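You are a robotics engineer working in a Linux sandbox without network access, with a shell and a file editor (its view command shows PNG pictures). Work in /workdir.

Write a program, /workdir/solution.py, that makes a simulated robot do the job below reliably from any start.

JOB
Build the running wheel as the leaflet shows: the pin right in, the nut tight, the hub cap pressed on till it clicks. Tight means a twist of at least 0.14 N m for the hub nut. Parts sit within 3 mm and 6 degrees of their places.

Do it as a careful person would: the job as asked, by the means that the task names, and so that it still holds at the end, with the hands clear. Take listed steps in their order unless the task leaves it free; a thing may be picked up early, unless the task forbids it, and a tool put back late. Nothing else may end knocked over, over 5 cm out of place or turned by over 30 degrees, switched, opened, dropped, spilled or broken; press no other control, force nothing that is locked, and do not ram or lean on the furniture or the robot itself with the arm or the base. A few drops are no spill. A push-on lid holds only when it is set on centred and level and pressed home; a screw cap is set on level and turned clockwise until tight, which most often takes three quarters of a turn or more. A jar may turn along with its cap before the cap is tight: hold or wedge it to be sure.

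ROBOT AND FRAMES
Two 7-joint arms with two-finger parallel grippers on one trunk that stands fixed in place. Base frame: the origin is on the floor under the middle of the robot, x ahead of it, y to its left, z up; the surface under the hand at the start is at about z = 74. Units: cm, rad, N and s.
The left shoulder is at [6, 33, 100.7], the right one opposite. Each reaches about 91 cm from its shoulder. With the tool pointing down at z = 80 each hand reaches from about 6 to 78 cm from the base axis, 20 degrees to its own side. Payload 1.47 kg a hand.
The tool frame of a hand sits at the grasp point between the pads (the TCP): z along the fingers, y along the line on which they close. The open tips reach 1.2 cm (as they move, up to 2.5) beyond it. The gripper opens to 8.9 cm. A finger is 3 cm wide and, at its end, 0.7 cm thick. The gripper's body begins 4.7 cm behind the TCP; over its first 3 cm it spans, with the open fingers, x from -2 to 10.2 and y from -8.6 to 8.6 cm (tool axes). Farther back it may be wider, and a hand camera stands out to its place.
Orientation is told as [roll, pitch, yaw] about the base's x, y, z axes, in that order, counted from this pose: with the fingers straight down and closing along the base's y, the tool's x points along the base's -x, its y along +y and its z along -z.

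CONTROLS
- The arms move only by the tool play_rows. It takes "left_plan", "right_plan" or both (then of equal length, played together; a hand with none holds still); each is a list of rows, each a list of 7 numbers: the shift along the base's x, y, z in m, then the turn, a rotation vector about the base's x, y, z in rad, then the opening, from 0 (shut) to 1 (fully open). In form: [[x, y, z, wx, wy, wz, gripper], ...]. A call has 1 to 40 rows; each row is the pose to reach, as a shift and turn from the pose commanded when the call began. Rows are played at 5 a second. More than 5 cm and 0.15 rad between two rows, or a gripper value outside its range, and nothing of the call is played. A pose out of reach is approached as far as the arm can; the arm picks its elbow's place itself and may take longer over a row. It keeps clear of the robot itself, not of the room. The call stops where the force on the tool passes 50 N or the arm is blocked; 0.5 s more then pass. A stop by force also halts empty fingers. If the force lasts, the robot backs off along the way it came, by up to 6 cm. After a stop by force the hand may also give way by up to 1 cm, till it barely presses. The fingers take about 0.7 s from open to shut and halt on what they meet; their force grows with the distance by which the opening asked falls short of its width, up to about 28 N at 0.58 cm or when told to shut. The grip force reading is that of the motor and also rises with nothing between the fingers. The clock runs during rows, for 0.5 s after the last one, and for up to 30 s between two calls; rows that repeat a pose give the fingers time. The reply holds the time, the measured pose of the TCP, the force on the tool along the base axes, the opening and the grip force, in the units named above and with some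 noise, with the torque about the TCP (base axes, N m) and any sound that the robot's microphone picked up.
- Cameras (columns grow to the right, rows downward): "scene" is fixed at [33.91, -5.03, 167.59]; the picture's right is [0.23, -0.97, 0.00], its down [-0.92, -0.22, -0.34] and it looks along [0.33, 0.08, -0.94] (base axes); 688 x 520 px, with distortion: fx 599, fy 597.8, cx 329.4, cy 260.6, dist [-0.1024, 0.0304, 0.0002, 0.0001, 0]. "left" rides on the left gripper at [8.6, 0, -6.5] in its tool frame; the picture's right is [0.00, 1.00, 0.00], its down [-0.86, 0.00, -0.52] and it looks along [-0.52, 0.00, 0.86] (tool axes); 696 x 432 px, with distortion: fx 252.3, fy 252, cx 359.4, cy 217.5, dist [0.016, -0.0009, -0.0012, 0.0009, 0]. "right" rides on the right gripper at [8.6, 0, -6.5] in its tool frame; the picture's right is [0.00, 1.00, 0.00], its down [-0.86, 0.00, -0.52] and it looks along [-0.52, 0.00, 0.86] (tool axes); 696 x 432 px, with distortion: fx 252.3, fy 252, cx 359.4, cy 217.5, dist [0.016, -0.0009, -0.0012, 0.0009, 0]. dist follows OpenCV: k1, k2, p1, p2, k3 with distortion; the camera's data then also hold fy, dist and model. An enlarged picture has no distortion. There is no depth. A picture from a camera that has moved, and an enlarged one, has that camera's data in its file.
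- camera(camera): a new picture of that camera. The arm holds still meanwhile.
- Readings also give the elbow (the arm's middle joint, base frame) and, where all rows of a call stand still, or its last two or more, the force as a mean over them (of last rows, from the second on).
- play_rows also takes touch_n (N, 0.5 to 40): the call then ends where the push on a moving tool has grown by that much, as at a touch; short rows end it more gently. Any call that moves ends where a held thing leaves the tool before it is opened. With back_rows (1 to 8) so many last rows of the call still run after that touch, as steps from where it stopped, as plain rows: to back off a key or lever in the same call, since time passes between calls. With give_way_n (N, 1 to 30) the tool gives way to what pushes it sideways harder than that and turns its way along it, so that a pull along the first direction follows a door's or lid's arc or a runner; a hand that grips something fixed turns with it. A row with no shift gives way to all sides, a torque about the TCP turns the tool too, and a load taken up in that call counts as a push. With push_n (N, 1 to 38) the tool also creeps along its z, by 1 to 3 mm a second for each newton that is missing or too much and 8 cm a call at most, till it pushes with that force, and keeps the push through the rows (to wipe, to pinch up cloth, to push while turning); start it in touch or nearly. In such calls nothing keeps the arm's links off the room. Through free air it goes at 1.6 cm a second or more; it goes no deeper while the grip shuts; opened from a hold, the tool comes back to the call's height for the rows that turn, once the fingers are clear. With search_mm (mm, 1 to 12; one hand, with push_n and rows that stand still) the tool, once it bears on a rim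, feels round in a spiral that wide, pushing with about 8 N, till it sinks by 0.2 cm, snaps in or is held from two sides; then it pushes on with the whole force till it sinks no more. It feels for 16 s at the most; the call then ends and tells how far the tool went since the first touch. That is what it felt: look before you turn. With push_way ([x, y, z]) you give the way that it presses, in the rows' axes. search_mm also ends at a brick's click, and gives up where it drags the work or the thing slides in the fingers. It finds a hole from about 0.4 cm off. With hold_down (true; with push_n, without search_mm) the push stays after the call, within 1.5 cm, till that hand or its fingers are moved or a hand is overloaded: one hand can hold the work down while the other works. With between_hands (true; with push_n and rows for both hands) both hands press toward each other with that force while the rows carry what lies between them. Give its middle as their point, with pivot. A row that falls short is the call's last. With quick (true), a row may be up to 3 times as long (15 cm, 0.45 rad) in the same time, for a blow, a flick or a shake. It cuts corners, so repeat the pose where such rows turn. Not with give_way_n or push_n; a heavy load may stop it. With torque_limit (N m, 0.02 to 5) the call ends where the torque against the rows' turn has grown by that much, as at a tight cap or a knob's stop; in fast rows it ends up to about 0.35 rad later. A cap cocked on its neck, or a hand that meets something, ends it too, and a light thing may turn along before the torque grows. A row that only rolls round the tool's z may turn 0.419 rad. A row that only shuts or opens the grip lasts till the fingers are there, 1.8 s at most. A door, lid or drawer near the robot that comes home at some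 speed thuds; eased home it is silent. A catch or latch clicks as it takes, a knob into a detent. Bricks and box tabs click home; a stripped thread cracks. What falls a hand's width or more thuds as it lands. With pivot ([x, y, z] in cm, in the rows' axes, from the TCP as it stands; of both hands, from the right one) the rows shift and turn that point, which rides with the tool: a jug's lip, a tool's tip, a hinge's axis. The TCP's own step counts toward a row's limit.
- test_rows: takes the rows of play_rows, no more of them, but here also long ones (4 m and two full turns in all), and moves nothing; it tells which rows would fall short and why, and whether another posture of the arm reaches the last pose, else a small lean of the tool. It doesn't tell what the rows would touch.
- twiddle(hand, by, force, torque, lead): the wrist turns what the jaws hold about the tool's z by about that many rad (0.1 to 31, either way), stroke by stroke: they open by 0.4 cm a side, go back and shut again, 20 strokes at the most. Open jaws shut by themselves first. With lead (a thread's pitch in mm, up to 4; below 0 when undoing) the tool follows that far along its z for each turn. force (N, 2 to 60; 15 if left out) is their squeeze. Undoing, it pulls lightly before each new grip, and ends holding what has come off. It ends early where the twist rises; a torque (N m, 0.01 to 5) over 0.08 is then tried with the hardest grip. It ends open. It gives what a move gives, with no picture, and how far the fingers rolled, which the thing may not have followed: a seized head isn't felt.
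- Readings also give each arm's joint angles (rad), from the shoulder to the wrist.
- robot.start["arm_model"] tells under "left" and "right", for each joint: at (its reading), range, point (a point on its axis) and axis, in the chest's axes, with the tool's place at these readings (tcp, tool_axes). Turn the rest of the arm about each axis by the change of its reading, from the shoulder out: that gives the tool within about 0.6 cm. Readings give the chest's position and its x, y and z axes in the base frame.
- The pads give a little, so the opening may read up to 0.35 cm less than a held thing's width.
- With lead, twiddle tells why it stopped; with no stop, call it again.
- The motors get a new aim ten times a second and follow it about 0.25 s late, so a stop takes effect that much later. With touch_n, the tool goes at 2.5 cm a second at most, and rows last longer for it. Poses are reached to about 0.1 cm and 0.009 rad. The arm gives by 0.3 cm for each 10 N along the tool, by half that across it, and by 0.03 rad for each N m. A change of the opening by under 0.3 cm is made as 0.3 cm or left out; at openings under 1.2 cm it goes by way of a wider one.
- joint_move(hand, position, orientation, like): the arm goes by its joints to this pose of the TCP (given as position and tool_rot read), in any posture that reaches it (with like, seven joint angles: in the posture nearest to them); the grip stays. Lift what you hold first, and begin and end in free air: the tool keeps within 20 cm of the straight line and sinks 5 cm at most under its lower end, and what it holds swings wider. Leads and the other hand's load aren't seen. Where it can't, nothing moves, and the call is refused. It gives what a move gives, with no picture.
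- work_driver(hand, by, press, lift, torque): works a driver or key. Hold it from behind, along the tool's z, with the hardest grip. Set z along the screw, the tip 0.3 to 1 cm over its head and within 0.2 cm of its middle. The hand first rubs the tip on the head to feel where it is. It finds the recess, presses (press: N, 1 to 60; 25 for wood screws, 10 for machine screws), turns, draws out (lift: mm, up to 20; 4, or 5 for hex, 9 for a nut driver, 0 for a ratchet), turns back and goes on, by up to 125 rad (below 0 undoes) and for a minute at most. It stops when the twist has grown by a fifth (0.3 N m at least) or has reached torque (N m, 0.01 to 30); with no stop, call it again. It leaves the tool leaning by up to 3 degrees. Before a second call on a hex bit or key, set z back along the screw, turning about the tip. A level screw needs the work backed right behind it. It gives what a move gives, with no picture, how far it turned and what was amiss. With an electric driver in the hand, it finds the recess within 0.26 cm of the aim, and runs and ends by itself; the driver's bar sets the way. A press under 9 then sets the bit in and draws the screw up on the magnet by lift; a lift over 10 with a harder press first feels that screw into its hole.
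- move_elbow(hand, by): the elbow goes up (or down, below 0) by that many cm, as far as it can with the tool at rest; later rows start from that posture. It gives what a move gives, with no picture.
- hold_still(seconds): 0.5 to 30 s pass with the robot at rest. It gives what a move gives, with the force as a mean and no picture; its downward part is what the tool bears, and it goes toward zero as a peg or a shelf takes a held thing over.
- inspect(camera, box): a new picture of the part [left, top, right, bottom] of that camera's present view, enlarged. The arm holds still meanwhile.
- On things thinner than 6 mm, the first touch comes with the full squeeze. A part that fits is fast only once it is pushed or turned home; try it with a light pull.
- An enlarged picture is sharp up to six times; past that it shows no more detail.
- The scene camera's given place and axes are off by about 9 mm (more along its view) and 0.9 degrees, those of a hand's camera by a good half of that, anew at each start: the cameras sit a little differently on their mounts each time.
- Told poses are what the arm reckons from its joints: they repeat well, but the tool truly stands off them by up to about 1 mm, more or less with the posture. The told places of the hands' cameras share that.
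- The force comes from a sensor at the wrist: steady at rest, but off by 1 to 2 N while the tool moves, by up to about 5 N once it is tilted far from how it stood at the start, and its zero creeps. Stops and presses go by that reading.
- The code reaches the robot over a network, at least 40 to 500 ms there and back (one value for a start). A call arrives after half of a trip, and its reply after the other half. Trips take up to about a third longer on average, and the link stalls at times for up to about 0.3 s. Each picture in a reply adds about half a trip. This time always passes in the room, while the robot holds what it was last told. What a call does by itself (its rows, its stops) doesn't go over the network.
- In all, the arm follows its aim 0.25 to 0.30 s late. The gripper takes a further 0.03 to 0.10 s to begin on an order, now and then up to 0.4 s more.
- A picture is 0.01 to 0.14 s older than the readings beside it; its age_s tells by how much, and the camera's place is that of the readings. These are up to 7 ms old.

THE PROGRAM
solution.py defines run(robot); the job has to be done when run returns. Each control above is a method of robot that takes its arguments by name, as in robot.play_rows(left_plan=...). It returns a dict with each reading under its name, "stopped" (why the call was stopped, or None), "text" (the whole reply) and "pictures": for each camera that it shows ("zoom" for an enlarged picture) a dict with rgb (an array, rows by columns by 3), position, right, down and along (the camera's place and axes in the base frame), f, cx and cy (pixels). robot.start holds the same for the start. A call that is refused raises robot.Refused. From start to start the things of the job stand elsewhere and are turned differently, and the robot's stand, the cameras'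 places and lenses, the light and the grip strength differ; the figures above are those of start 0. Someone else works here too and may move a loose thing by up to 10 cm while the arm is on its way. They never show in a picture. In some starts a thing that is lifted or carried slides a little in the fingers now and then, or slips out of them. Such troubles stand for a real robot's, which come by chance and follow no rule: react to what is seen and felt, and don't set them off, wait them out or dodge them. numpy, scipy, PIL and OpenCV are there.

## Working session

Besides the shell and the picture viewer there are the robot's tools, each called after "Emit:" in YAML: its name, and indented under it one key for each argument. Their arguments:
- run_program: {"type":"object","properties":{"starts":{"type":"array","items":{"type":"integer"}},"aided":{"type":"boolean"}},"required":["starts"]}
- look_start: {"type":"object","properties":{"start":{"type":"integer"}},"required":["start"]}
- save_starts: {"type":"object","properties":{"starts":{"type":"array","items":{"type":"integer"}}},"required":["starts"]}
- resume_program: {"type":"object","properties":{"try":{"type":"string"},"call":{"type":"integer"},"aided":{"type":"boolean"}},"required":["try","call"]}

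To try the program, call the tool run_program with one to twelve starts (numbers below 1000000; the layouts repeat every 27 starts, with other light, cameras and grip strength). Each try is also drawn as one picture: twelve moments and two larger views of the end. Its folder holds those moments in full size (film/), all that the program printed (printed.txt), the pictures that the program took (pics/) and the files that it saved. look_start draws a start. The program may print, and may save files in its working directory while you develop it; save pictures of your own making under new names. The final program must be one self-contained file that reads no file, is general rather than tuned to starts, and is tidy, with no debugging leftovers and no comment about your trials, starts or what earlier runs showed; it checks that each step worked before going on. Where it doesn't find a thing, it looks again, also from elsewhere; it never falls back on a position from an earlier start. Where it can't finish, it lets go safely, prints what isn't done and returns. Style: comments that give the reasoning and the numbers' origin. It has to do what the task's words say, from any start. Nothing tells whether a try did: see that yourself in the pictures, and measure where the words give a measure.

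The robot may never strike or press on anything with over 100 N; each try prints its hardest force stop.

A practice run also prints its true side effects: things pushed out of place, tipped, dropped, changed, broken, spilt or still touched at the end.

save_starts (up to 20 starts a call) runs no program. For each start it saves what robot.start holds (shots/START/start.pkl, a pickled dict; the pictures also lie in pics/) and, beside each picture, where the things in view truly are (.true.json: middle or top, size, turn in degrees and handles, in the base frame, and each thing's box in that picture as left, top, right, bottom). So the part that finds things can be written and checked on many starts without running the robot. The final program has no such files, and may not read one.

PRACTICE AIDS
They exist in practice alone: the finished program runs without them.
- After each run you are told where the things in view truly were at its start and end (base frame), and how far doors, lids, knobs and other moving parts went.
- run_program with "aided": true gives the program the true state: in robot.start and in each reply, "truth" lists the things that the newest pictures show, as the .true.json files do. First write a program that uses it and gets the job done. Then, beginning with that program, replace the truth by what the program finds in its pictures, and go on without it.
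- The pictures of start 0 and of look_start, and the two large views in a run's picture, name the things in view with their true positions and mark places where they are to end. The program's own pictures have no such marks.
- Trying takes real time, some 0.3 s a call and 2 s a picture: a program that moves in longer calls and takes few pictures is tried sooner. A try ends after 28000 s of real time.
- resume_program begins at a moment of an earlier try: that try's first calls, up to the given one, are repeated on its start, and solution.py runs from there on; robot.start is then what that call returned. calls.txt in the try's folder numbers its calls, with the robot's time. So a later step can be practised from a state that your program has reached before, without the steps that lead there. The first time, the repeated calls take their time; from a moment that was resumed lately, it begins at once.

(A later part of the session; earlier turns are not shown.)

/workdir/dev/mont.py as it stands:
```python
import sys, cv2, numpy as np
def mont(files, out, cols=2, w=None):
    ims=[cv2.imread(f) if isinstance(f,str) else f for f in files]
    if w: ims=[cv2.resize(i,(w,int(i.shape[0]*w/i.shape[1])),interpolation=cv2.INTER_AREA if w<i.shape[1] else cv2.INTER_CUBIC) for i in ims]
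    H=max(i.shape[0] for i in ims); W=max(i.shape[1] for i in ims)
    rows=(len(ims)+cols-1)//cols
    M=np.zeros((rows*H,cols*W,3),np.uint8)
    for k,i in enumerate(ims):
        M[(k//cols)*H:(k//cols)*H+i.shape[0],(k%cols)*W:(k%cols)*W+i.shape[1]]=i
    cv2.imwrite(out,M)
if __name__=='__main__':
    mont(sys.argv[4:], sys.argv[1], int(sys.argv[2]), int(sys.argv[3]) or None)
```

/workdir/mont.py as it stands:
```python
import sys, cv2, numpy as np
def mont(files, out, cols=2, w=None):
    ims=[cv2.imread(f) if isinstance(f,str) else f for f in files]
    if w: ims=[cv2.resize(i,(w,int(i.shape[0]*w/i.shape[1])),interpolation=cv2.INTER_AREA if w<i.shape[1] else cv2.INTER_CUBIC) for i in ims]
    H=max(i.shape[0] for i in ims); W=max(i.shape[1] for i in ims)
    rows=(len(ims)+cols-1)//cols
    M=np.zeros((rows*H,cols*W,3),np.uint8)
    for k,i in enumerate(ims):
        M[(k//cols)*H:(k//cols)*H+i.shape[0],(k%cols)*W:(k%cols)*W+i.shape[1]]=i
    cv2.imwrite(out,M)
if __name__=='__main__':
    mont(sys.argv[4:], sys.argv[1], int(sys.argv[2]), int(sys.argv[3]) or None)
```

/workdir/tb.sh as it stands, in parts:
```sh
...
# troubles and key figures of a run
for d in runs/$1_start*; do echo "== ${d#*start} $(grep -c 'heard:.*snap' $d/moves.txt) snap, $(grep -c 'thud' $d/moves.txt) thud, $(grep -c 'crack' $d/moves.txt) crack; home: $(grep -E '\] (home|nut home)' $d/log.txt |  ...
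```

Emit:
run_program:
  starts: [8106,8126,8107,5404,5422,5401,5407,5425,5410,5412,5419,5423]
  aided: true

```text
start 8106: the program ran to its end; ended at 1117 s after 701 calls; force stops 0; side effects: none; picture: runs/044_start8106/film.png
truly, at the start (base frame, cm): wheel upright middle [68.7, 0.8, 79.8], turned -90.0 degrees; locking pin middle [50.6, -7.7, 74.6], turned 75.0 degrees; nylon washer middle [75.5, -7.2, 75.9], turned -90.0 degrees; nylon washer middle [75.5, -13.7, 75.9], turned -90.0 degrees; axle spacer middle [63.5, -7.2, 75.5], turned -90.0 degrees; ball bearing middle [69.5, -7.2, 76.0], turned -90.0 degrees; ball bearing middle [69.5, -13.7, 76.0], turned -90.0 degrees; wheel drum middle [65.7, 36.1, 78.0], turned -117.0 degrees; hub nut middle [65.3, -10.9, 75.6], turned -77.0 degrees; hub cap middle [54.7, -19.6, 75.7], turned -113.0 degrees; running wheel work board middle [68.0, 14.3, 75.1], turned -90.0 degrees; wheel foot middle [69.0, 14.3, 77.1], turned -90.0 degrees
truly, at the end (base frame, cm): wheel upright middle [67.7, 14.4, 83.1], turned -92.0 degrees; locking pin middle [71.0, 13.2, 77.7], turned -91.0 degrees; nylon washer middle [66.3, 14.5, 88.4], turned -91.0 degrees; nylon washer middle [69.9, 14.4, 88.5], turned -91.0 degrees; axle spacer middle [69.1, 14.4, 88.4], turned -93.0 degrees; ball bearing middle [68.2, 14.4, 88.4], turned -89.0 degrees; wheel drum middle [65.2, 14.5, 88.3], turned -81.0 degrees; hub nut middle [65.4, 14.5, 88.4], turned -92.0 degrees; hub cap middle [63.8, 14.5, 88.4], turned -91.0 degrees

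start 8126: the program ran to its end; ended at 1414 s after 816 calls; force stops 0; side effects: none; picture: runs/044_start8126/film.png
truly, at the start (base frame, cm): wheel upright middle [68.7, -4.2, 79.8], turned -90.0 degrees; locking pin middle [54.9, -11.6, 75.5], turned -107.0 degrees; nylon washer middle [75.5, -12.2, 75.9], turned -90.0 degrees; nylon washer middle [75.5, -18.7, 75.9], turned -90.0 degrees; axle spacer middle [81.6, -9.6, 75.5], turned -4.0 degrees; ball bearing middle [69.5, -12.2, 76.0], turned -90.0 degrees; ball bearing middle [69.5, -18.7, 76.0], turned -90.0 degrees; wheel drum middle [69.0, 30.8, 78.0], turned -90.0 degrees; hub nut middle [60.5, -25.8, 74.9], turned 15.0 degrees; hub cap middle [50.1, -21.6, 74.8], turned 122.0 degrees; blue t-shirt middle [78.2, -38.7, 77.5], its own corners (two of the hem, then the upper outer ends) [[70.5, -39.4, 74.5], [77.7, -38.5, 74.5], [83.3, -48.8, 74.5], [72.8, -31.2, 74.5]], the middle of its top edge [86.8, -41.1, 74.9], 20% lying open; laundry basket middle [78.0, -40.0, 78.0], turned -90.0 degrees
truly, at the end (base frame, cm): wheel upright middle [68.7, 9.4, 83.1], turned -90.0 degrees; locking pin middle [72.0, 8.3, 77.7], turned -90.0 degrees; nylon washer middle [67.2, 9.4, 88.4], turned -90.0 degrees; ball bearing middle [69.2, 9.4, 88.4], turned -90.0 degrees; wheel drum middle [66.2, 9.4, 88.3], turned -87.0 degrees; hub nut middle [66.3, 9.4, 88.4], turned -85.0 degrees; hub cap middle [64.8, 9.4, 88.4], turned 90.0 degrees

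start 8107: the program ran to its end; ended at 1259 s after 680 calls; force stops 0; side effects: none; picture: runs/044_start8107/film.png
truly, at the start (base frame, cm): wheel upright middle [68.7, -9.2, 79.8], turned -90.0 degrees; locking pin middle [54.5, -16.6, 75.4], turned -33.0 degrees; nylon washer middle [75.5, -17.2, 75.9], turned -90.0 degrees; nylon washer middle [75.5, -23.7, 75.9], turned -90.0 degrees; axle spacer middle [80.6, -9.8, 75.5], turned 67.0 degrees; ball bearing middle [69.5, -17.2, 76.0], turned -90.0 degrees; ball bearing middle [69.5, -23.7, 76.0], turned -90.0 degrees; wheel drum middle [73.1, 26.9, 78.0], turned -167.0 degrees; hub nut middle [62.5, -29.4, 75.6], turned -77.0 degrees; hub cap middle [56.1, -31.6, 74.8], turned 92.0 degrees; running wheel work board middle [68.0, 4.3, 75.1], turned -90.0 degrees; wheel foot middle [69.0, 4.3, 77.1], turned -90.0 degrees
truly, at the end (base frame, cm): wheel upright middle [66.8, 4.7, 83.1], turned -91.0 degrees; locking pin middle [70.0, 3.5, 77.7], turned -91.0 degrees; axle spacer middle [68.2, 4.7, 88.5], turned 93.0 degrees; ball bearing middle [67.2, 4.7, 88.5], turned -93.0 degrees; wheel drum middle [64.3, 4.8, 88.3], turned 74.0 degrees; hub nut middle [64.4, 4.8, 88.4], turned -86.0 degrees; hub cap middle [62.9, 4.8, 88.4], turned 127.0 degrees; wheel foot middle [66.0, 4.8, 77.1], turned -91.0 degrees

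start 5404: the program ran to its end; ended at 1310 s after 749 calls; force stops 0; side effects: none; picture: runs/044_start5404/film.png
truly, at the start (base frame, cm): wheel upright middle [63.7, -9.2, 79.8], turned -90.0 degrees; locking pin middle [51.8, -11.3, 76.1], turned -90.0 degrees; nylon washer middle [70.5, -17.2, 75.9], turned -90.0 degrees; nylon washer middle [70.5, -23.7, 75.9], turned -90.0 degrees; axle spacer middle [74.7, 0.2, 75.5], turned 60.0 degrees; ball bearing middle [64.5, -17.2, 76.0], turned -90.0 degrees; ball bearing middle [64.5, -23.7, 76.0], turned -90.0 degrees; wheel drum middle [67.1, 24.8, 78.0], turned -13.0 degrees; hub nut middle [56.9, -25.4, 75.6], turned -4.0 degrees; hub cap middle [44.9, -23.8, 74.8], turned 96.0 degrees; wheel foot middle [64.0, 4.3, 77.1], turned -90.0 degrees; running wheel work board middle [63.0, 4.3, 75.1], turned -90.0 degrees
truly, at the end (base frame, cm): wheel upright middle [65.4, 4.2, 83.2], turned -89.0 degrees; locking pin middle [68.8, 3.2, 77.7], turned -88.0 degrees; nylon washer middle [67.7, 4.3, 88.5], turned -88.0 degrees; nylon washer middle [64.0, 4.2, 88.4], turned -88.0 degrees; axle spacer middle [66.9, 4.3, 88.5], turned -91.0 degrees; ball bearing middle [65.9, 4.3, 88.4], turned -89.0 degrees; ball bearing middle [64.6, 4.2, 88.4], turned -104.0 degrees; wheel drum middle [63.0, 4.2, 88.3], turned -89.0 degrees; hub nut middle [63.1, 4.2, 88.4], turned -91.0 degrees; hub cap middle [61.6, 4.1, 88.4], turned 92.0 degrees; running wheel work board middle [63.2, 4.3, 75.1], turned -90.0 degrees; wheel foot middle [64.7, 4.2, 77.1], turned -89.0 degrees

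start 5422: the program ran to its end; ended at 2165 s after 1089 calls; force stops 0; side effects: none; picture: runs/044_start5422/film.png
truly, at the start (base frame, cm): wheel upright middle [68.7, -4.2, 79.8], turned -90.0 degrees; locking pin middle [50.9, -6.9, 74.6], turned -109.0 degrees; nylon washer middle [75.5, -12.2, 75.9], turned -90.0 degrees; nylon washer middle [75.5, -18.7, 75.9], turned -90.0 degrees; axle spacer middle [81.3, -2.4, 75.5], turned -15.0 degrees; ball bearing middle [69.5, -12.2, 76.0], turned -90.0 degrees; ball bearing middle [69.5, -18.7, 76.0], turned -90.0 degrees; wheel drum middle [63.8, 30.5, 78.0], turned 168.0 degrees; hub nut middle [71.3, -23.3, 75.6], turned 136.0 degrees; hub cap middle [57.7, -23.9, 75.7], turned -125.0 degrees
truly, at the end (base frame, cm): wheel upright middle [68.3, 9.2, 83.2], turned -91.0 degrees; locking pin middle [71.6, 8.0, 77.7], turned -91.0 degrees; nylon washer middle [70.6, 9.2, 88.5], turned -91.0 degrees; nylon washer middle [75.6, -18.7, 75.9], turned -90.0 degrees; axle spacer middle [69.8, 9.2, 88.4], turned -92.0 degrees; ball bearing middle [68.8, 9.2, 88.4], turned -91.0 degrees; wheel drum middle [65.7, 9.3, 88.2], turned 87.0 degrees; hub nut middle [71.4, -23.3, 75.6], turned 136.0 degrees; hub cap middle [57.8, -23.9, 75.7], turned -125.0 degrees
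Stopped: the bearing was not found. Not done: the bearing on the axle; the washer on the axle; the nut tight; the hub cap clicked on.

start 5401: the program ran to its end; ended at 1902 s after 1055 calls; force stops 0; side effects: none; picture: runs/044_start5401/film.png
truly, at the start (base frame, cm): wheel upright middle [63.7, -4.2, 79.8], turned -90.0 degrees; locking pin middle [51.8, -6.3, 76.1], turned -90.0 degrees; nylon washer middle [70.5, -12.2, 75.9], turned -90.0 degrees; nylon washer middle [70.5, -18.7, 75.9], turned -90.0 degrees; axle spacer middle [74.5, 4.0, 75.5], turned 124.0 degrees; ball bearing middle [64.5, -12.2, 76.0], turned -90.0 degrees; ball bearing middle [64.5, -18.7, 76.0], turned -90.0 degrees; wheel drum middle [58.7, 31.8, 78.0], turned -98.0 degrees; hub nut middle [62.1, -24.2, 75.6], turned 116.0 degrees; hub cap middle [37.2, -15.9, 74.8], turned 125.0 degrees; blue t-shirt middle [73.2, -38.7, 77.5], its own corners (two of the hem, then the upper outer ends) [[65.5, -39.4, 74.5], [72.7, -38.5, 74.5], [78.3, -48.8, 74.5], [67.8, -31.2, 74.5]], the middle of its top edge [81.8, -41.1, 74.9], 20% lying open; laundry basket middle [73.0, -40.0, 78.0], turned -90.0 degrees; running wheel work board middle [63.0, 9.3, 75.1], turned -90.0 degrees; wheel foot middle [64.0, 9.3, 77.1], turned -90.0 degrees
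truly, at the end (base frame, cm): wheel upright middle [67.1, 10.3, 83.2], turned -99.0 degrees; locking pin middle [70.1, 8.6, 77.8], turned -99.0 degrees; nylon washer middle [69.3, 10.0, 88.5], turned -99.0 degrees; nylon washer middle [65.6, 10.6, 88.4], turned -98.0 degrees; axle spacer middle [68.5, 10.1, 88.5], turned 81.0 degrees; ball bearing middle [67.5, 10.3, 88.5], turned 95.0 degrees; ball bearing middle [66.2, 10.5, 88.4], turned -98.0 degrees; wheel drum middle [64.6, 10.7, 88.2], turned -90.0 degrees; hub nut middle [64.7, 10.7, 88.4], turned 82.0 degrees; hub cap middle [56.9, 7.7, 75.8], turned 135.0 degrees; blue t-shirt middle [73.2, -38.7, 77.5], its own corners (two of the hem, then the upper outer ends) [[65.5, -39.4, 74.5], [72.7, -38.5, 74.5], [78.3, -48.8, 74.5], [67.8, -31.2, 74.5]], the middle of its top edge [81.8, -41.1, 74.9], 20% lying open
Stopped: the cap did not click. Not done: the hub cap clicked on.

start 5407: the program ran to its end; ended at 910 s after 538 calls; force stops 0; side effects: none; picture: runs/044_start5407/film.png
truly, at the start (base frame, cm): wheel upright middle [68.7, -9.2, 79.8], turned -90.0 degrees; locking pin middle [54.5, -16.6, 75.4], turned -33.0 degrees; nylon washer middle [75.5, -17.2, 75.9], turned -90.0 degrees; nylon washer middle [75.5, -23.7, 75.9], turned -90.0 degrees; axle spacer middle [80.6, -9.8, 75.5], turned 67.0 degrees; ball bearing middle [69.5, -17.2, 76.0], turned -90.0 degrees; ball bearing middle [69.5, -23.7, 76.0], turned -90.0 degrees; wheel drum middle [73.1, 26.9, 78.0], turned -167.0 degrees; hub nut middle [62.5, -29.4, 75.6], turned -77.0 degrees; hub cap middle [56.1, -31.6, 74.8], turned 92.0 degrees
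truly, at the end (base frame, cm): wheel upright middle [66.3, 4.2, 83.2], turned -90.0 degrees; locking pin middle [69.5, 3.1, 77.7], turned -90.0 degrees; nylon washer middle [68.6, 4.3, 88.5], turned -90.0 degrees; nylon washer middle [75.5, -23.7, 75.9], turned -90.0 degrees; axle spacer middle [67.8, 4.2, 88.5], turned -90.0 degrees; ball bearing middle [66.6, 4.6, 76.2], turned -74.0 degrees; ball bearing middle [66.4, 4.6, 76.9], turned -72.0 degrees; wheel drum middle [65.3, 25.5, 78.0], turned -168.0 degrees; hub nut middle [62.5, -29.4, 75.6], turned -77.0 degrees; hub cap middle [56.1, -31.6, 74.8], turned 92.0 degrees; wheel foot middle [65.5, 4.3, 77.1], turned -90.0 degrees
Stopped: neither hand can get at the bearing. Not done: the bearing on the axle; the drum on the axle; the bearing on the axle; the washer on the axle; the nut tight; the hub cap clicked on.

start 5425: the program ran to its end; ended at 1449 s after 1063 calls; force stops 0; side effects: none; picture: runs/044_start5425/film.png
truly, at the start (base frame, cm): wheel upright middle [68.7, -4.2, 79.8], turned -90.0 degrees; locking pin middle [46.3, -7.8, 74.6], turned -100.0 degrees; nylon washer middle [75.5, -12.2, 75.9], turned -90.0 degrees; nylon washer middle [75.5, -18.7, 75.9], turned -90.0 degrees; axle spacer middle [78.1, 11.5, 75.5], turned 167.0 degrees; ball bearing middle [69.5, -12.2, 76.0], turned -90.0 degrees; ball bearing middle [69.5, -18.7, 76.0], turned -90.0 degrees; wheel drum middle [63.9, 31.3, 78.0], turned -77.0 degrees; hub nut middle [65.0, -18.0, 75.6], turned -118.0 degrees; hub cap middle [51.6, -25.1, 74.8], turned -71.0 degrees; blue t-shirt middle [78.3, -38.7, 77.5], its own corners (two of the hem, then the upper outer ends) [[70.5, -39.4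, 74.5], [77.7, -38.4, 74.5], [83.3, -48.8, 74.5], [72.9, -31.1, 74.5]], the middle of its top edge [86.8, -41.1, 74.9], 20% lying open; laundry basket middle [78.0, -40.0, 78.0], turned -90.0 degrees
truly, at the end (base frame, cm): wheel upright middle [66.3, 9.3, 83.1], turned -90.0 degrees; locking pin middle [69.6, 8.1, 77.7], turned -90.0 degrees; nylon washer middle [68.5, 9.3, 88.5], turned -90.0 degrees; nylon washer middle [75.6, -18.7, 75.9], turned -90.0 degrees; ball bearing middle [65.9, 8.7, 79.5], turned 98.0 degrees; wheel drum middle [63.7, 9.3, 88.1], turned -86.0 degrees; hub nut middle [65.1, -18.0, 75.6], turned -118.0 degrees; hub cap middle [51.6, -25.1, 74.8], turned -71.0 degrees
Stopped: the bearing was not found. Not done: the bearing on the axle; the washer on the axle; the nut tight; the hub cap clicked on.

start 5410: the program ran to its end; ended at 1425 s after 893 calls; force stops 0; side effects: none; picture: runs/044_start5410/film.png
truly, at the start (base frame, cm): wheel upright middle [63.7, -4.2, 79.8], turned -90.0 degrees; locking pin middle [47.8, -9.6, 75.1], turned 112.0 degrees; nylon washer middle [70.5, -12.2, 75.9], turned -90.0 degrees; nylon washer middle [70.5, -18.7, 75.9], turned -90.0 degrees; axle spacer middle [77.4, 10.7, 75.5], turned 93.0 degrees; ball bearing middle [64.5, -12.2, 76.0], turned -90.0 degrees; ball bearing middle [64.5, -18.7, 76.0], turned -90.0 degrees; wheel drum middle [60.9, 31.1, 78.0], turned 26.0 degrees; hub nut middle [58.5, -18.7, 75.6], turned -90.0 degrees; hub cap middle [40.9, -17.4, 74.8], turned 136.0 degrees; wheel foot middle [64.0, 9.3, 77.1], turned -90.0 degrees; running wheel work board middle [63.0, 9.3, 75.1], turned -90.0 degrees
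truly, at the end (base frame, cm): wheel upright middle [64.8, 9.1, 83.2], turned -91.0 degrees; locking pin middle [68.0, 8.0, 77.7], turned -91.0 degrees; nylon washer middle [70.5, -12.2, 75.9], turned -90.0 degrees; nylon washer middle [67.1, 9.1, 88.5], turned -91.0 degrees; axle spacer middle [65.2, 10.1, 76.5], turned 46.0 degrees; ball bearing middle [64.5, -12.2, 76.0], turned -90.0 degrees; ball bearing middle [64.5, -18.7, 76.0], turned -90.0 degrees; wheel drum middle [60.9, 31.1, 78.0], turned 26.0 degrees; hub nut middle [58.5, -18.7, 75.6], turned -90.0 degrees; hub cap middle [40.9, -17.4, 74.8], turned 136.0 degrees; blue t-shirt middle [73.3, -38.7, 77.5], its own corners (two of the hem, then the upper outer ends) [[65.5, -39.4, 74.5], [72.7, -38.4, 74.5], [78.3, -48.8, 74.5], [67.9, -31.1, 74.5]], the middle of its top edge [81.8, -41.1, 74.9], 20% lying open
Stopped: the spacer was not found. Not done: the spacer on the axle; the bearing on the axle; the drum on the axle; the bearing on the axle; the washer on the axle; the nut tight; the hub cap clicked on.

start 5412: the program ran to its end; ended at 1720 s after 911 calls; force stops 0; side effects: none; picture: runs/044_start5412/film.png
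truly, at the start (base frame, cm): wheel upright middle [63.7, 0.8, 79.8], turned -90.0 degrees; locking pin middle [48.4, -5.1, 75.2], turned 121.0 degrees; nylon washer middle [70.5, -7.2, 75.9], turned -90.0 degrees; nylon washer middle [70.5, -13.7, 75.9], turned -90.0 degrees; axle spacer middle [74.1, 15.9, 75.5], turned 154.0 degrees; ball bearing middle [64.5, -7.2, 76.0], turned -90.0 degrees; ball bearing middle [64.5, -13.7, 76.0], turned -90.0 degrees; wheel drum middle [64.0, 35.8, 78.0], turned -90.0 degrees; hub nut middle [58.5, -13.7, 75.6], turned -90.0 degrees; hub cap middle [38.2, -12.2, 74.8], turned -119.0 degrees; running wheel work board middle [63.0, 14.3, 75.1], turned -90.0 degrees; wheel foot middle [64.0, 14.3, 77.1], turned -90.0 degrees; blue t-shirt middle [73.3, -33.7, 77.5], its own corners (two of the hem, then the upper outer ends) [[65.5, -34.4, 74.5], [72.7, -33.4, 74.5], [78.3, -43.8, 74.5], [67.9, -26.1, 74.5]], the middle of its top edge [81.8, -36.1, 74.9], 20% lying open; laundry basket middle [73.0, -35.0, 78.0], turned -90.0 degrees
truly, at the end (base frame, cm): wheel upright middle [65.5, 14.5, 83.1], turned -90.0 degrees; locking pin middle [68.8, 13.3, 77.7], turned -89.0 degrees; nylon washer middle [67.7, 14.5, 88.4], turned -89.0 degrees; nylon washer middle [64.2, 14.5, 88.4], turned -87.0 degrees; axle spacer middle [66.9, 14.5, 88.4], turned 90.0 degrees; ball bearing middle [64.2, 14.6, 79.5], turned 73.0 degrees; ball bearing middle [66.0, 14.5, 88.4], turned -92.0 degrees; wheel drum middle [62.9, 14.4, 88.2], turned 54.0 degrees; hub nut middle [63.3, 14.5, 88.4], turned -88.0 degrees; hub cap middle [61.6, 14.5, 88.4], turned -89.0 degrees; blue t-shirt middle [73.3, -33.7, 77.5], its own corners (two of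 the hem, then the upper outer ends) [[65.5, -34.4, 74.5], [72.7, -33.4, 74.5], [78.3, -43.8, 74.5], [67.9, -26.1, 74.5]], the middle of its top edge [81.8, -36.1, 74.9], 20% lying open; laundry basket middle [73.0, -35.0, 78.0], turned -90.0 degrees

start 5419: the program ran to its end; ended at 1487 s after 954 calls; force stops 0; side effects: none; picture: runs/044_start5419/film.png
truly, at the start (base frame, cm): wheel upright middle [63.7, -4.2, 79.8], turned -90.0 degrees; locking pin middle [44.9, -11.9, 74.6], turned -72.0 degrees; nylon washer middle [70.5, -12.2, 75.9], turned -90.0 degrees; nylon washer middle [70.5, -18.7, 75.9], turned -90.0 degrees; axle spacer middle [75.5, -10.2, 75.5], turned -23.0 degrees; ball bearing middle [64.5, -12.2, 76.0], turned -90.0 degrees; ball bearing middle [64.5, -18.7, 76.0], turned -90.0 degrees; wheel drum middle [65.1, 29.9, 78.0], turned 104.0 degrees; hub nut middle [55.5, -16.7, 75.6], turned 43.0 degrees; hub cap middle [45.6, -25.6, 74.8], turned 61.0 degrees; running wheel work board middle [63.0, 9.3, 75.1], turned -90.0 degrees; wheel foot middle [64.0, 9.3, 77.1], turned -90.0 degrees
truly, at the end (base frame, cm): wheel upright middle [65.2, 9.3, 83.1], turned -90.0 degrees; locking pin middle [68.4, 8.2, 77.7], turned -90.0 degrees; nylon washer middle [70.5, -12.2, 75.9], turned -90.0 degrees; axle spacer middle [66.6, 9.3, 88.5], turned -91.0 degrees; ball bearing middle [65.6, 9.4, 88.5], turned -90.0 degrees; ball bearing middle [62.8, 9.9, 79.3], turned -66.0 degrees; wheel drum middle [62.4, 9.4, 88.1], turned 97.0 degrees; hub nut middle [55.5, -16.7, 75.6], turned 43.0 degrees; hub cap middle [45.6, -25.6, 74.8], turned 61.0 degrees; blue t-shirt middle [73.2, -38.7, 77.5], its own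 corners (two of the hem, then the upper outer ends) [[65.5, -39.4, 74.5], [72.7, -38.5, 74.5], [78.3, -48.8, 74.5], [67.8, -31.2, 74.5]], the middle of its top edge [81.8, -41.1, 74.9], 20% lying open
Stopped: the bearing was not found. Not done: the bearing on the axle; the washer on the axle; the nut tight; the hub cap clicked on.

start 5423: the program ran to its end; ended at 1381 s after 1044 calls; force stops 0; side effects: none; picture: runs/044_start5423/film.png
truly, at the start (base frame, cm): wheel upright middle [68.7, 0.8, 79.8], turned -90.0 degrees; locking pin middle [53.0, 3.9, 75.1], turned -111.0 degrees; nylon washer middle [75.5, -7.2, 75.9], turned -90.0 degrees; nylon washer middle [75.5, -13.7, 75.9], turned -90.0 degrees; axle spacer middle [68.4, -3.3, 75.5], turned -179.0 degrees; ball bearing middle [69.5, -7.2, 76.0], turned -90.0 degrees; ball bearing middle [69.5, -13.7, 76.0], turned -90.0 degrees; wheel drum middle [69.0, 35.8, 78.0], turned -90.0 degrees; hub nut middle [64.6, -16.1, 75.6], turned 119.0 degrees; hub cap middle [59.1, -21.0, 74.8], turned -108.0 degrees; running wheel work board middle [68.0, 14.3, 75.1], turned -90.0 degrees; wheel foot middle [69.0, 14.3, 77.1], turned -90.0 degrees; blue t-shirt middle [78.3, -33.7, 77.5], its own corners (two of the hem, then the upper outer ends) [[70.5, -34.4, 74.5], [77.7, -33.4, 74.5], [83.3, -43.8, 74.5], [72.9, -26.1, 74.5]], the middle of its top edge [86.8, -36.1, 74.9], 20% lying open; laundry basket middle [78.0, -35.0, 78.0], turned -90.0 degrees
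truly, at the end (base frame, cm): wheel upright middle [67.4, 14.2, 83.2], turned -90.0 degrees; locking pin middle [70.7, 13.1, 77.7], turned -90.0 degrees; nylon washer middle [75.5, -7.2, 75.9], turned -90.0 degrees; nylon washer middle [69.7, 14.2, 88.5], turned -90.0 degrees; ball bearing middle [67.9, 14.2, 88.4], turned -90.0 degrees; ball bearing middle [67.2, 14.5, 76.2], turned -73.0 degrees; wheel drum middle [64.8, 14.2, 88.1], turned -85.0 degrees; hub nut middle [64.6, -16.1, 75.6], turned 119.0 degrees; hub cap middle [59.1, -21.0, 74.8], turned -108.0 degrees
Stopped: the bearing was not found. Not done: the bearing on the axle; the washer on the axle; the nut tight; the hub cap clicked on.
```

```bash
cd /workdir; for s in 8106 8126 8107 5404; do echo "== $s"; grep -h "FORCED\|remedy\|TROUBLE\|\] home\|\] load" runs/044_start$s/log.txt | awk '/FORCED|remedy|TROUBLE/{print; p=/remedy/; next} /load/&&p{print; p=0}' | sed -E 's/ +/ /g' | cut -c1-135; done; grep -h SEAT runs/044*/log.txt | awk '{a[$3]=a[$3]" "$4; b[$6]=b[$6]" "$7} END{for(k in a) print "present",k,a[k]; for(k in b) print "absent",k,b[k]}'
```

```text
== 8106
[148] TROUBLE the pin has fallen
[307] remedy 1.14 [-12.4 -2.7 3.8]
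[309] load bearing [-0.01 0.01 1.92] moved [ 0.01 0.01 -0.03] turned [ 0.06 0.02 -0.11] share 0.90 op 2.12 n 1
[369] TROUBLE the drum has fallen
[502] remedy 1.99 [-13.4 -2.1 3.3]
[504] load bearing [0. 0. 1.68] moved [-0.02 0.01 -0.03] turned [ 0.03 1.41 -0.06] share 0.85 op 2.12 n 1
== 8126
[177] remedy 6.07 [-1.68 -0.52 1.64]
[179] load washer [ 0.12 -0. 2.06] moved [ 0.01 0. -0. ] turned [-0.07 -1.04 -0.01] share 0.87 op 2.47 n 1
[248] remedy 6.05 [-5.86 -1.31 1. ]
[250] load spacer [-0.05 -0.02 2.19] moved [-0.01 -0.01 -0. ] turned [ 0.04 -0.17 0.01] share 0.86 op 1.56 n 1
[266] TROUBLE the spacer has fallen
[402] remedy 1.92 [-13.8 -4. 5.2]
[404] load bearing [0.03 0.01 1.84] moved [ 0.02 0.01 -0.2 ] turned [-0.04 -1.11 -0.09] share 0.76 op 2.11 n 15
[607] remedy 1.25 [-14. -4.2 4.6]
[609] load bearing [0. 0.01 1.99] moved [ 0.05 0.02 -0.02] turned [ 0.04 0.2 -0.06] share 0.87 op 2.11 n 1
[676] remedy 2.76 [-7.27 -1.18 2.12]
[678] load washer [0.05 0.01 1.94] moved [ 0.02 0.01 -0.01] turned [ 0.08 -0.22 -0.03] share 0.73 op 2.47 n 15
== 8107
[171] remedy 5.98 [-5.64 -0.51 -0.11]
[173] load washer [-0.01 -0.01 2.06] moved [-0.01 -0. 0.02] turned [-0.09 0.22 0.01] share 0.80 op 2.48 n 5
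[292] remedy 1.88 [-14.1 -4. 3.8]
[294] load bearing [0. 0.01 1.78] moved [ 0.01 0.01 -0.16] turned [-0.09 -1.42 -0.1 ] share 0.79 op 2.12 n 15
[390] TROUBLE there is no room for the right hand at [53. 5. 85.]
[419] remedy 4.31 [-5. -0.22 -1.56]
[421] load drum [-0.04 -0.02 3.08] moved [-0.03 -0. -0.01] turned [ 0.16 -0.98 0. ] share 0.77 op 3.35 n 15
[470] remedy 1.32 [-12.1 -4.6 3.8]
[472] load bearing [-0.03 0.01 1.87] moved [ 0.01 0.01 -0.09] turned [ 0.14 -0.16 -0.07] share 0.76 op 2.12 n 15
== 5404
[201] FORCED MISS washer -0.19 -0.16
[203] remedy 6.15 [-3.74 0.04 -0.16]
[205] load washer [-0.09 -0. 2.07] moved [0. 0. 0.] turned [ 0.07 -0.18 0. ] share 0.85 op 2.49 n 1
[249] FORCED MISS spacer -0.21 -0.14
[251] remedy 6.03 [-6.41 1.21 0.43]
[253] load spacer [0.03 0.01 2. ] moved [ 0.01 0.02 -0.01] turned [-0.1 -1.2 -0.01] share 0.79 op 1.52 n 15
[299] FORCED MISS bearing 0.24 0.05
[306] remedy 0.34 [-15.2 -0.2 0.5]
[308] load bearing [-0.02 -0.02 1.68] moved [ 0.02 -0.02 -0.23] turned [-0.21 8.77 0.02] share 0.71 op 2.11 n 15
[309] remedy 0.51 [-8.41 0.26 -0.11]
[311] load bearing [-0.04 -0.02 1.67] moved [-0.03 -0. -0.01] turned [-0.06 -0.14 -0.01] share 0.88 op 2.11 n 1
[313] remedy 3.13 [-17.4 -0.2 4.8]
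[315] load bearing [-0.07 -0.01 1.48] moved [-0.02 0.01 -0.19] turned [ 0.09 1. -0.02] share 0.75 op 2.09 n 15
[436] FORCED MISS drum -0.16 -0.19
[438] remedy 4.24 [-2.57 0.23 -0.88]
[440] load drum [ 0.06 -0.02 3.09] moved [ 0.01 -0. -0. ] turned [-0.1 0.32 0.06] share 0.79 op 3.41 n 15
[487] FORCED MISS bearing -0.25 -0.01
[490] remedy 1.13 [-13.9 -1.5 4.5]
[492] load bearing [0.03 0.01 1.85] moved [ 0. 0.01 -0.13] turned [ 0.09 3.8 -0.13] share 0.76 op 2.11 n 15
[493] remedy 1.06 [-8.22 0.57 -0.17]
[495] load bearing [0.04 0.01 1.77] moved [ 0.02 0. -0.09] turned [ 0.03 -0.6 -0.01] share 0.78 op 2.11 n 15
[497] remedy 2.67 [-20.6 -4.1 5.7]
[499] load bearing [0.06 0.03 1.23] moved [ 0.02 0.02 -0.53] turned [-0.15 0.16 -0.12] share 0.71 op 2.11 n 15
[568] FORCED MISS washer 0.20 -0.15
[570] remedy 2.75 [-4.92 0.13 0.25]
[572] load washer [ 0.03 -0. 2.06] moved [0.01 0. 0.01] turned [-0.03 -0.56 -0.02] share 0.83 op 2.49 n 1
[585] FORCED LET GO
[650] FORCED MISS nut -0.25 -0.04
[652] remedy 1.52 [-5.38 -0.31 -0.72]
[654] load nut [ 0.06 -0. 2. ] moved [ 0.01 0. -0.01] turned [ 0.01 -0.32 0.01] share 0.81 op 2.88 n 1
[723] FORCED MISS cap -0.25 -0.04
[725] remedy 0.92 [-6.16 -0.33 -0.75]
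[727] load cap [-0.1 0. 2.25] moved [-0.02 0.01 0.02] turned [-0.13 -0.08 0.01] share 0.86 op 1.76 n 1
present spacer  0.81 0.80 0.88 0.26 0.82 0.81 0.81 0.84 0.87 0.82 0.81 0.12 0.85
present drum  0.49 0.52 0.60 0.62 0.51 0.59 0.57 0.55 0.61 0.53
present washer  0.86 0.92 0.85 0.67 0.88 0.86 0.79 0.80 0.87 0.87 0.85 0.87 0.88 0.94 0.82 0.97 0.86 0.62
present bearing  0.54 0.59 0.90 0.75 0.34 0.40 0.49 0.91 0.67 0.93 0.55 0.43 0.67 0.33 0.93 0.18 0.48 0.91 0.89 0.84 0.53 0.88 0.59
absent spacer  0.09 0.06 0.15 0.30 0.36 0.21 0.16 0.18 0.08 0.23 0.13 0.09
absent drum  0.20 0.14 0.14 0.12 0.17 0.24 0.21 0.09 0.16 0.10 0.18 0.17 0.16 0.14 0.16
absent nut  0.14 0.22 0.34 0.33 0.35 0.24
absent washer  0.42 0.48 0.13 0.15 0.09 0.44 0.21 0.28
absent bearing  0.37 0.56 0.38 0.59 0.30 0.27 0.41 0.57 0.41 0.61 0.35 0.58 0.36 0.55 0.40 0.62 0.44 0.57 0.34 0.58 0.14 0.31 0.56
```

```bash
cd /workdir && L(){ awk -F'[][]' -v a=$2 -v b=$3 '$2+0>=a && $2+0<=b' runs/044_start$1/log.txt | grep -v '\] go \|SAVED\|\] grip\|\] above\|\] examine' | sed -E 's/ +/ /g' | cut -c1-${4:-190}; }; echo == 8126; L 8126 240 266; echo == 8107;  L 8107 380 392; echo == 5412; grep -n "FORCED MISS bearing" runs/044_start5412/log.txt runs/044_start5422/log.txt runs/044_start5425/log.txt runs/044_start5407/log.txt runs/044_start5419/log.txt runs/044_start5423/log.txt | cut -c1-90; grep -h "TROUBLE" runs/044_start54{01,10,12,22}/log.txt | cut -c1-70 | uniq -c -f1
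```

```text
== 8126
[243] load spacer [-0.04 -0.01 2.19] moved [-0.01 -0. 0.02] turned [ 0.04 -0.67 -0. ] share 0.96 op 1.56 n 1
[243] tip [0.04 0.03 0.06] 0.75 [64.41 9.24 88.44]
[247] advance -5.50 4 short 1.53 [-0.1 0.2 1.3]
[248] remedy 6.05 [-5.86 -1.31 1. ]
[250] load spacer [-0.05 -0.02 2.19] moved [-0.01 -0.01 -0. ] turned [ 0.04 -0.17 0.01] share 0.86 op 1.56 n 1
[256] advance -5.80 3 short 1.35 [-0.3 -0.3 1.6]
[261] advance -1.60 5 short -0.01 [-0.2 -0.3 1.4]
[261] home spacer -0.71 [72.64 9.07 90.87]
[262] T washer [70.5, 9.1, 88.5] -90.0 89
[265] SEAT spacer 0.12 absent bearing 0.14
[266] TROUBLE the spacer has fallen
== 8107
[382] stand upright [69.93 4.5 75.79] tilt 0.6 yaw -0.6 share 0.73 err [ 0.16 -0.06 -0.15] (true tilt 91 yaw -91.0)
[382] [-0.02 -0.62 -0.56]
[387] advance -5.80 3 short 1.45 [ 0.9 -0.8 -0.4]
[390] TROUBLE there is no room for the right hand at [53. 5. 85.]
== 5412
runs/044_start5412/log.txt:159:[378] FORCED MISS bearing -0.22 0.67
runs/044_start5412/log.txt:315:[693] FORCED MISS bearing -0.19 0.67
runs/044_start5422/log.txt:125:[289] FORCED MISS bearing 0.13 -0.21
runs/044_start5425/log.txt:133:[310] FORCED MISS bearing 0.08 0.44
runs/044_start5425/log.txt:336:[602] FORCED MISS bearing -0.13 0.43
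runs/044_start5407/log.txt:128:[294] FORCED MISS bearing 0.10 -0.44
runs/044_start5419/log.txt:120:[275] FORCED MISS bearing -0.21 0.67
runs/044_start5419/log.txt:196:[440] FORCED MISS bearing -0.01 -0.70
runs/044_start5423/log.txt:167:[385] FORCED MISS bearing 0.03 -0.70
      1 [76] TROUBLE the upright has fallen
      1 [220] TROUBLE the right arm was stopped on its way: stopped (right han
     10 [834] TROUBLE the cap did not click
      1 [132] TROUBLE the fingers did not close on the pin
      1 [215] TROUBLE the washer did not go on the axle
      1 [351] TROUBLE the spacer has fallen
      9 [435] TROUBLE the spacer was not found
      1 [278] TROUBLE the washer did not go on the axle
      1 [398] TROUBLE the bearing has fallen
      1 [751] TROUBLE the washer did not go on the axle
      1 [311] TROUBLE the bearing has fallen
      4 [367] TROUBLE neither hand can get at the bearing
      1 [793] TROUBLE the bearing was not found
      2 [818] TROUBLE neither hand can get at the bearing
      1 [945] TROUBLE the bearing was not found
      1 [970] TROUBLE neither hand can get at the bearing
      2 [1027] TROUBLE the bearing was not found
```

```bash
cd /workdir && M(){ awk -F'[][]' -v a=$2 -v b=$3 '$2+0>=a && $2+0<=b' runs/044_start$1/moves.txt | sed -E 's/ +/ /g; s/ y\[[^]]*\]//; s/ q\[[^]]*\] el\[[^]]*\]//; s/ LF\[[^]]*\]//' | cut -c1-${4:-330}; }; M 8126 244 253; echo; M 8126 175 178; rm -f v/a.png; python3 -c "
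from mont import mont
d='runs/044_start8126/'
mont([d+'f243.jpg',d+'f250.jpg',d+'f179.jpg',d+'f265.jpg'],'v/a.png',2,700)"
```

```text
[244] 368.0 r p[61.12 9.16 88.55] z[ 1. 0.01 -0.03] op 1.56 F[-0.4 -0.1 1.4] T[-0.01 0.23 0.01] Lp[72.66 9.18 90.91]
[245] 368.9 r p[61.11 9.16 88.57] z[ 1. 0.01 -0.03] op 1.56 F[-0.2 -0.2 1.3] T[-0.01 0.22 0.02] Lp[72.66 9.18 90.91]
[246] 369.8 r p[61.1 9.24 88.51] z[ 1. 0.02 -0.03] op 1.56 F[ 0.4 -0.1 1.1] T[-0.01 0.18 0.01] Lp[72.66 9.18 90.91]
[247] 371.4 r p[61.7 9.21 88.45] z[ 1. 0.02 -0.03] op 1.56 F[-0.1 0.2 1.3] T[-0.02 0.21 -0.03] Lp[72.67 9.18 90.91]stopped in row 5 (right hand): the force on the tool changed by as much as was asked; the commanded pose now lies on the row's line, as far along as the tool got
[248] 393.1 r p[67.89 9.12 88.7 ] z[ 1. 0.02 -0.05] op 1.56 F[-5.86 -1.31 1. ] T[-0.01 0.36 0.03] Lp[72.88 9.14 90.98]the right tool went since the first touch: [0.15, -0.24, 0.14]
[249] 394.2 r p[67.89 9.11 88.7 ] z[ 1. 0.02 -0.05] op 1.56 F[-6.56 2.51 -7.04] T[-0.01 0.36 0.04] Lp[72.88 9.13 90.98]
[251] 395.4 r p[67.77 8.94 88.72] z[ 1. 0.02 -0.05] op 1.56 F[-2.5 2.5 -7.4] T[-0.01 0.39 0.1 ] Lp[72.79 8.99 91.02]
[252] 396.6 r p[68.07 8.76 89.73] z[ 1. 0.02 -0.03] op 2.47 F[-4.31 0.09 -0.05] T[0. 0.25 0.07] Lp[72.78 9.1 90.93]
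[253] 398.9 r p[61.2 8.44 89.65] z[ 1. 0.01 -0.03] op 2.47 F[ 0. -0.3 1.6] T[0. 0.25 0.04] Lp[72.63 9.03 90.88]heard: thud

[175] 260.5 r p[61.58 9.18 88.11] z[1. 0.01 0.04] op 2.47 F[ 0.5 -0.4 1.4] T[-0.02 0.22 0.05] Lp[72.69 9.18 90.91]
[176] 262.1 r p[62.26 9.16 88.17] z[1. 0.02 0.04] op 2.47 F[ 0.3 -0.3 1.2] T[-0.02 0.19 0.05] Lp[72.7 9.18 90.91]stopped in row 5 (right hand): the force on the tool changed by as much as was asked; the commanded pose now lies on the row's line, as far along as the tool got
[177] 268.5 r p[68.32 9.24 88.3 ] z[1. 0. 0.03] op 2.47 F[-1.68 -0.52 1.64] T[-0.03 0.22 0.03] Lp[72.77 9.21 90.91]the right tool went since the first touch: [6.02, -0.03, 0.07] | stopped in row 2 (right hand): it sank and bears again, or is held from two sides; the commanded pose is now the measured one
[178] 269.7 r p[68.32 9.24 88.3 ] z[1. 0. 0.03] op 2.47 F[-0.68 -1.29 0.94] T[-0.04 0.24 0.04] Lp[72.77 9.21 90.91]
```

View /workdir/v/a.png

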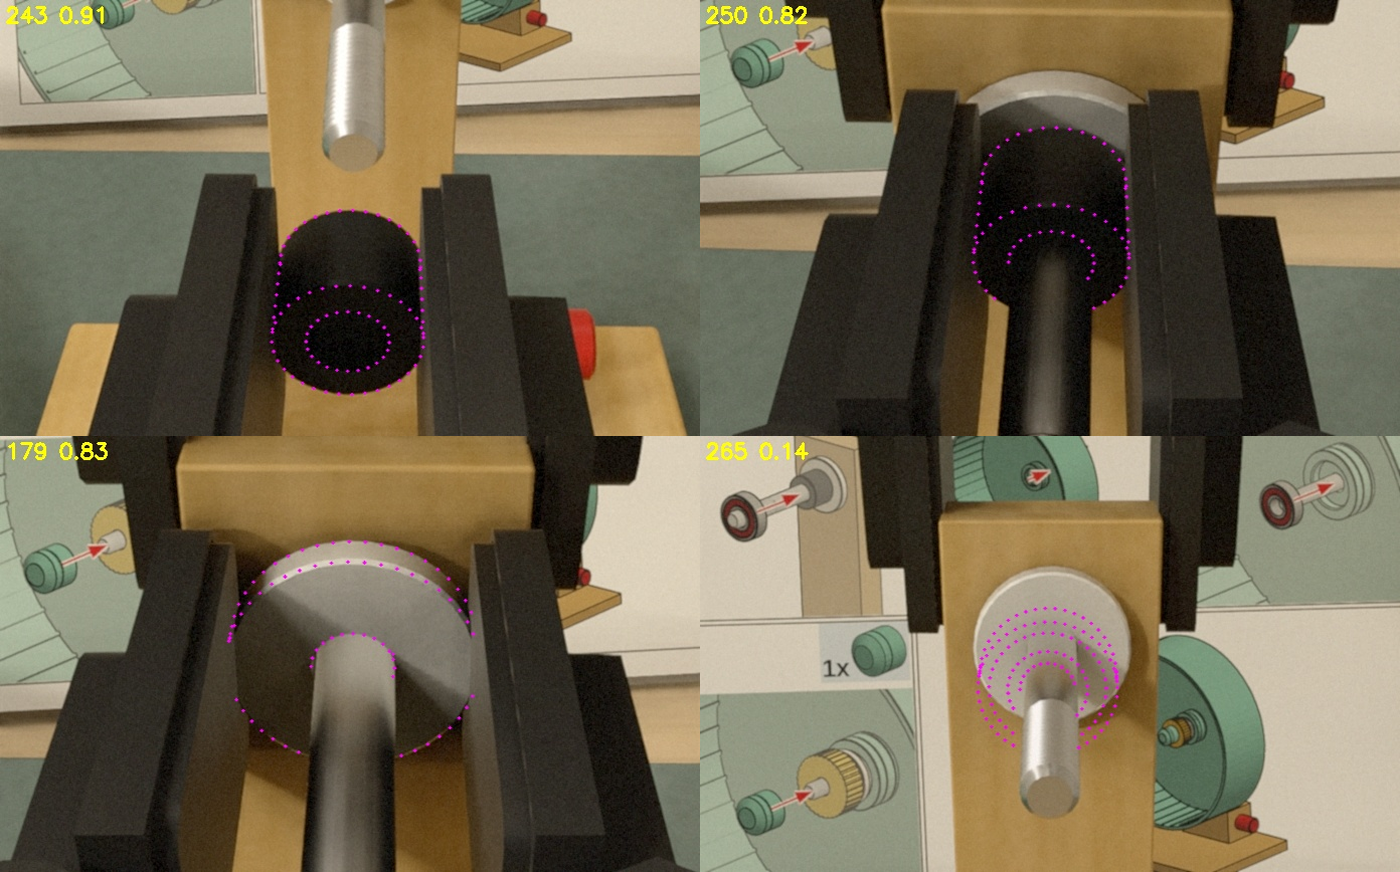

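```bash
cd /workdir && L(){ echo "== $1"; awk -F'[][]' -v a=$2 -v b=$3 '$2+0>=a && $2+0<=b' runs/044_start$1/log.txt | grep -v '\] go \|SAVED\|\] grip\|\] above\|\] examine\|SEAT' | sed -E 's/ +/ /g; s/goal.*\] ([0-9.]+) \[.*\] /op \1 /; s/T washer[^;]*; spacer[^;]*;/T/; s/turned \[ ?[-0-9.]+ +([-0-9.]+) +[-0-9.]+ ?\]/tilt \1/' | cut -c1-${4:-135}; }; L 5422 289 311; L 5407 294 330; L 5412 693 730;  L 5410 325 345;
```

```text
== 5422
[289] FORCED MISS bearing 0.13 -0.21
[290] advance -5.50 4 short 1.61 [ 0.4 -0.5 -0.9]
[291] wring 15 -0.01 0.31 op 2.16 None
[292] T washer [71.0, 9.5, 88.5] -91.0 88 ; bearing [64.6, 10.0, 88.1] -90.0 103
[293] wring 15 0.31 4.69 op 2.11 None
[294] T washer [71.0, 9.6, 88.6] -91.0 88 ; bearing [68.6, 9.7, 87.9] -75.0 178
[294] remedy 4.69 [-11.4 -3.5 -1.2]
[296] load bearing [-0.08 0.02 1.97] moved [-0.01 0.04 -0.1 ] tilt 0.8 share 0.69 op 2.11 n 15
[302] advance -5.80 3 short 1.34 [ 1.1 -0.5 -1. ]
[306] advance -2.30 5 short -0.01 [ 1.2 -0.2 -0.8]
[306] home bearing -0.71 [72.72 9.33 90.81]
[307] T washer [70.7, 9.4, 88.5] -91.0 89 ; spacer [69.9, 9.3, 88.5] -90.0 89
[311] TROUBLE the bearing has fallen
== 5407
[294] FORCED MISS bearing 0.10 -0.44
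[295] advance -5.50 4 short 1.58 [-0.3 -0.3 0.2]
[296] wring 15 0.02 3.19 op 2.12 None
[297] T washer [68.7, 4.3, 88.5] -90.0 89 ; bearing [64.9, 4.4, 87.5] -76.0 155
[297] remedy 3.19 [-2.3 0.8 -5.1]
[299] load bearing [-0.35 -0.02 1.93] moved [-0.36 -0.04 -0. ] tilt -3.09 share 0.57 op 2.12 n 15
[300] wring 17 3.22 4.65 op 2.12 None
[301] T washer [69.2, 4.5, 88.6] -91.0 87 ; bearing [66.7, 5.0, 88.0] -74.0 179
[307] advance -5.80 3 short 1.29 [-0.3 -0.3 0.4]
[312] advance -2.30 5 short -0.00 [-1. -0.6 0.8]
[312] home bearing -0.70 [70.76 4.28 90.84]
[313] T washer [68.7, 4.3, 88.5] -90.0 89 ; spacer [67.9, 4.3, 88.5] -87.0 89
[317] TROUBLE the bearing has fallen
[325] refused 1.63
[325] refused 1.61
[326] refused 1.62
[327] refused 0.61
== 5412
[693] FORCED MISS bearing -0.19 0.67
[694] advance -5.50 4 short 1.51 [-0.6 0. 0.2]
[695] wring 15 0.09 2.86 op 2.11 None
[696] T washer [67.9, 14.5, 88.5] -90.0 90 ; bearing [63.6, 14.5, 89.6] -104.0 20 ; bearing [66.1, 14.5, 88.5] -90.0 90 ; drum [63.2, 1
[696] remedy 2.86 [-14.1 -4.4 7.3]
[698] load bearing [0.35 0.01 1.93] moved [ 0.35 -0.01 -0.03] tilt -0.28 share 0.58 op 2.11 n 15
[704] advance -5.80 3 short 1.25 [-1. -0.3 0.4]
[709] advance -3.60 5 short 0.51 [-1.1 0. 0.3]
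[709] home bearing -0.19 [69.83 14.51 90.84]
[710] T bearing [66.0, 14.4, 88.4] -92.0 91 ; drum [63.0, 14.4, 88.3] 80.0 91
== 5410
[328] load spacer [ 0.04 -0.02 1.77] moved [-0. -0. -0.28] tilt 0.8 share 0.96 op 1.52 n 3
[328] tip [-0.04 -0.01 0.03] 0.91 [60.92 9.44 88.4 ]
[332] FORCED MISS spacer 0.17 -0.42
[333] advance -5.50 4 short 1.62 [1.5 1.4 1.4]
[334] remedy 5.78 [-2.63 0.85 1.83]
[336] load spacer [ 0.03 -0.01 1.78] moved [-0.01 0. 0.01] tilt 0.27 share 1.01 op 1.52 n 1
[342] advance -5.80 3 short 1.36 [0.9 0.7 1.4]
```

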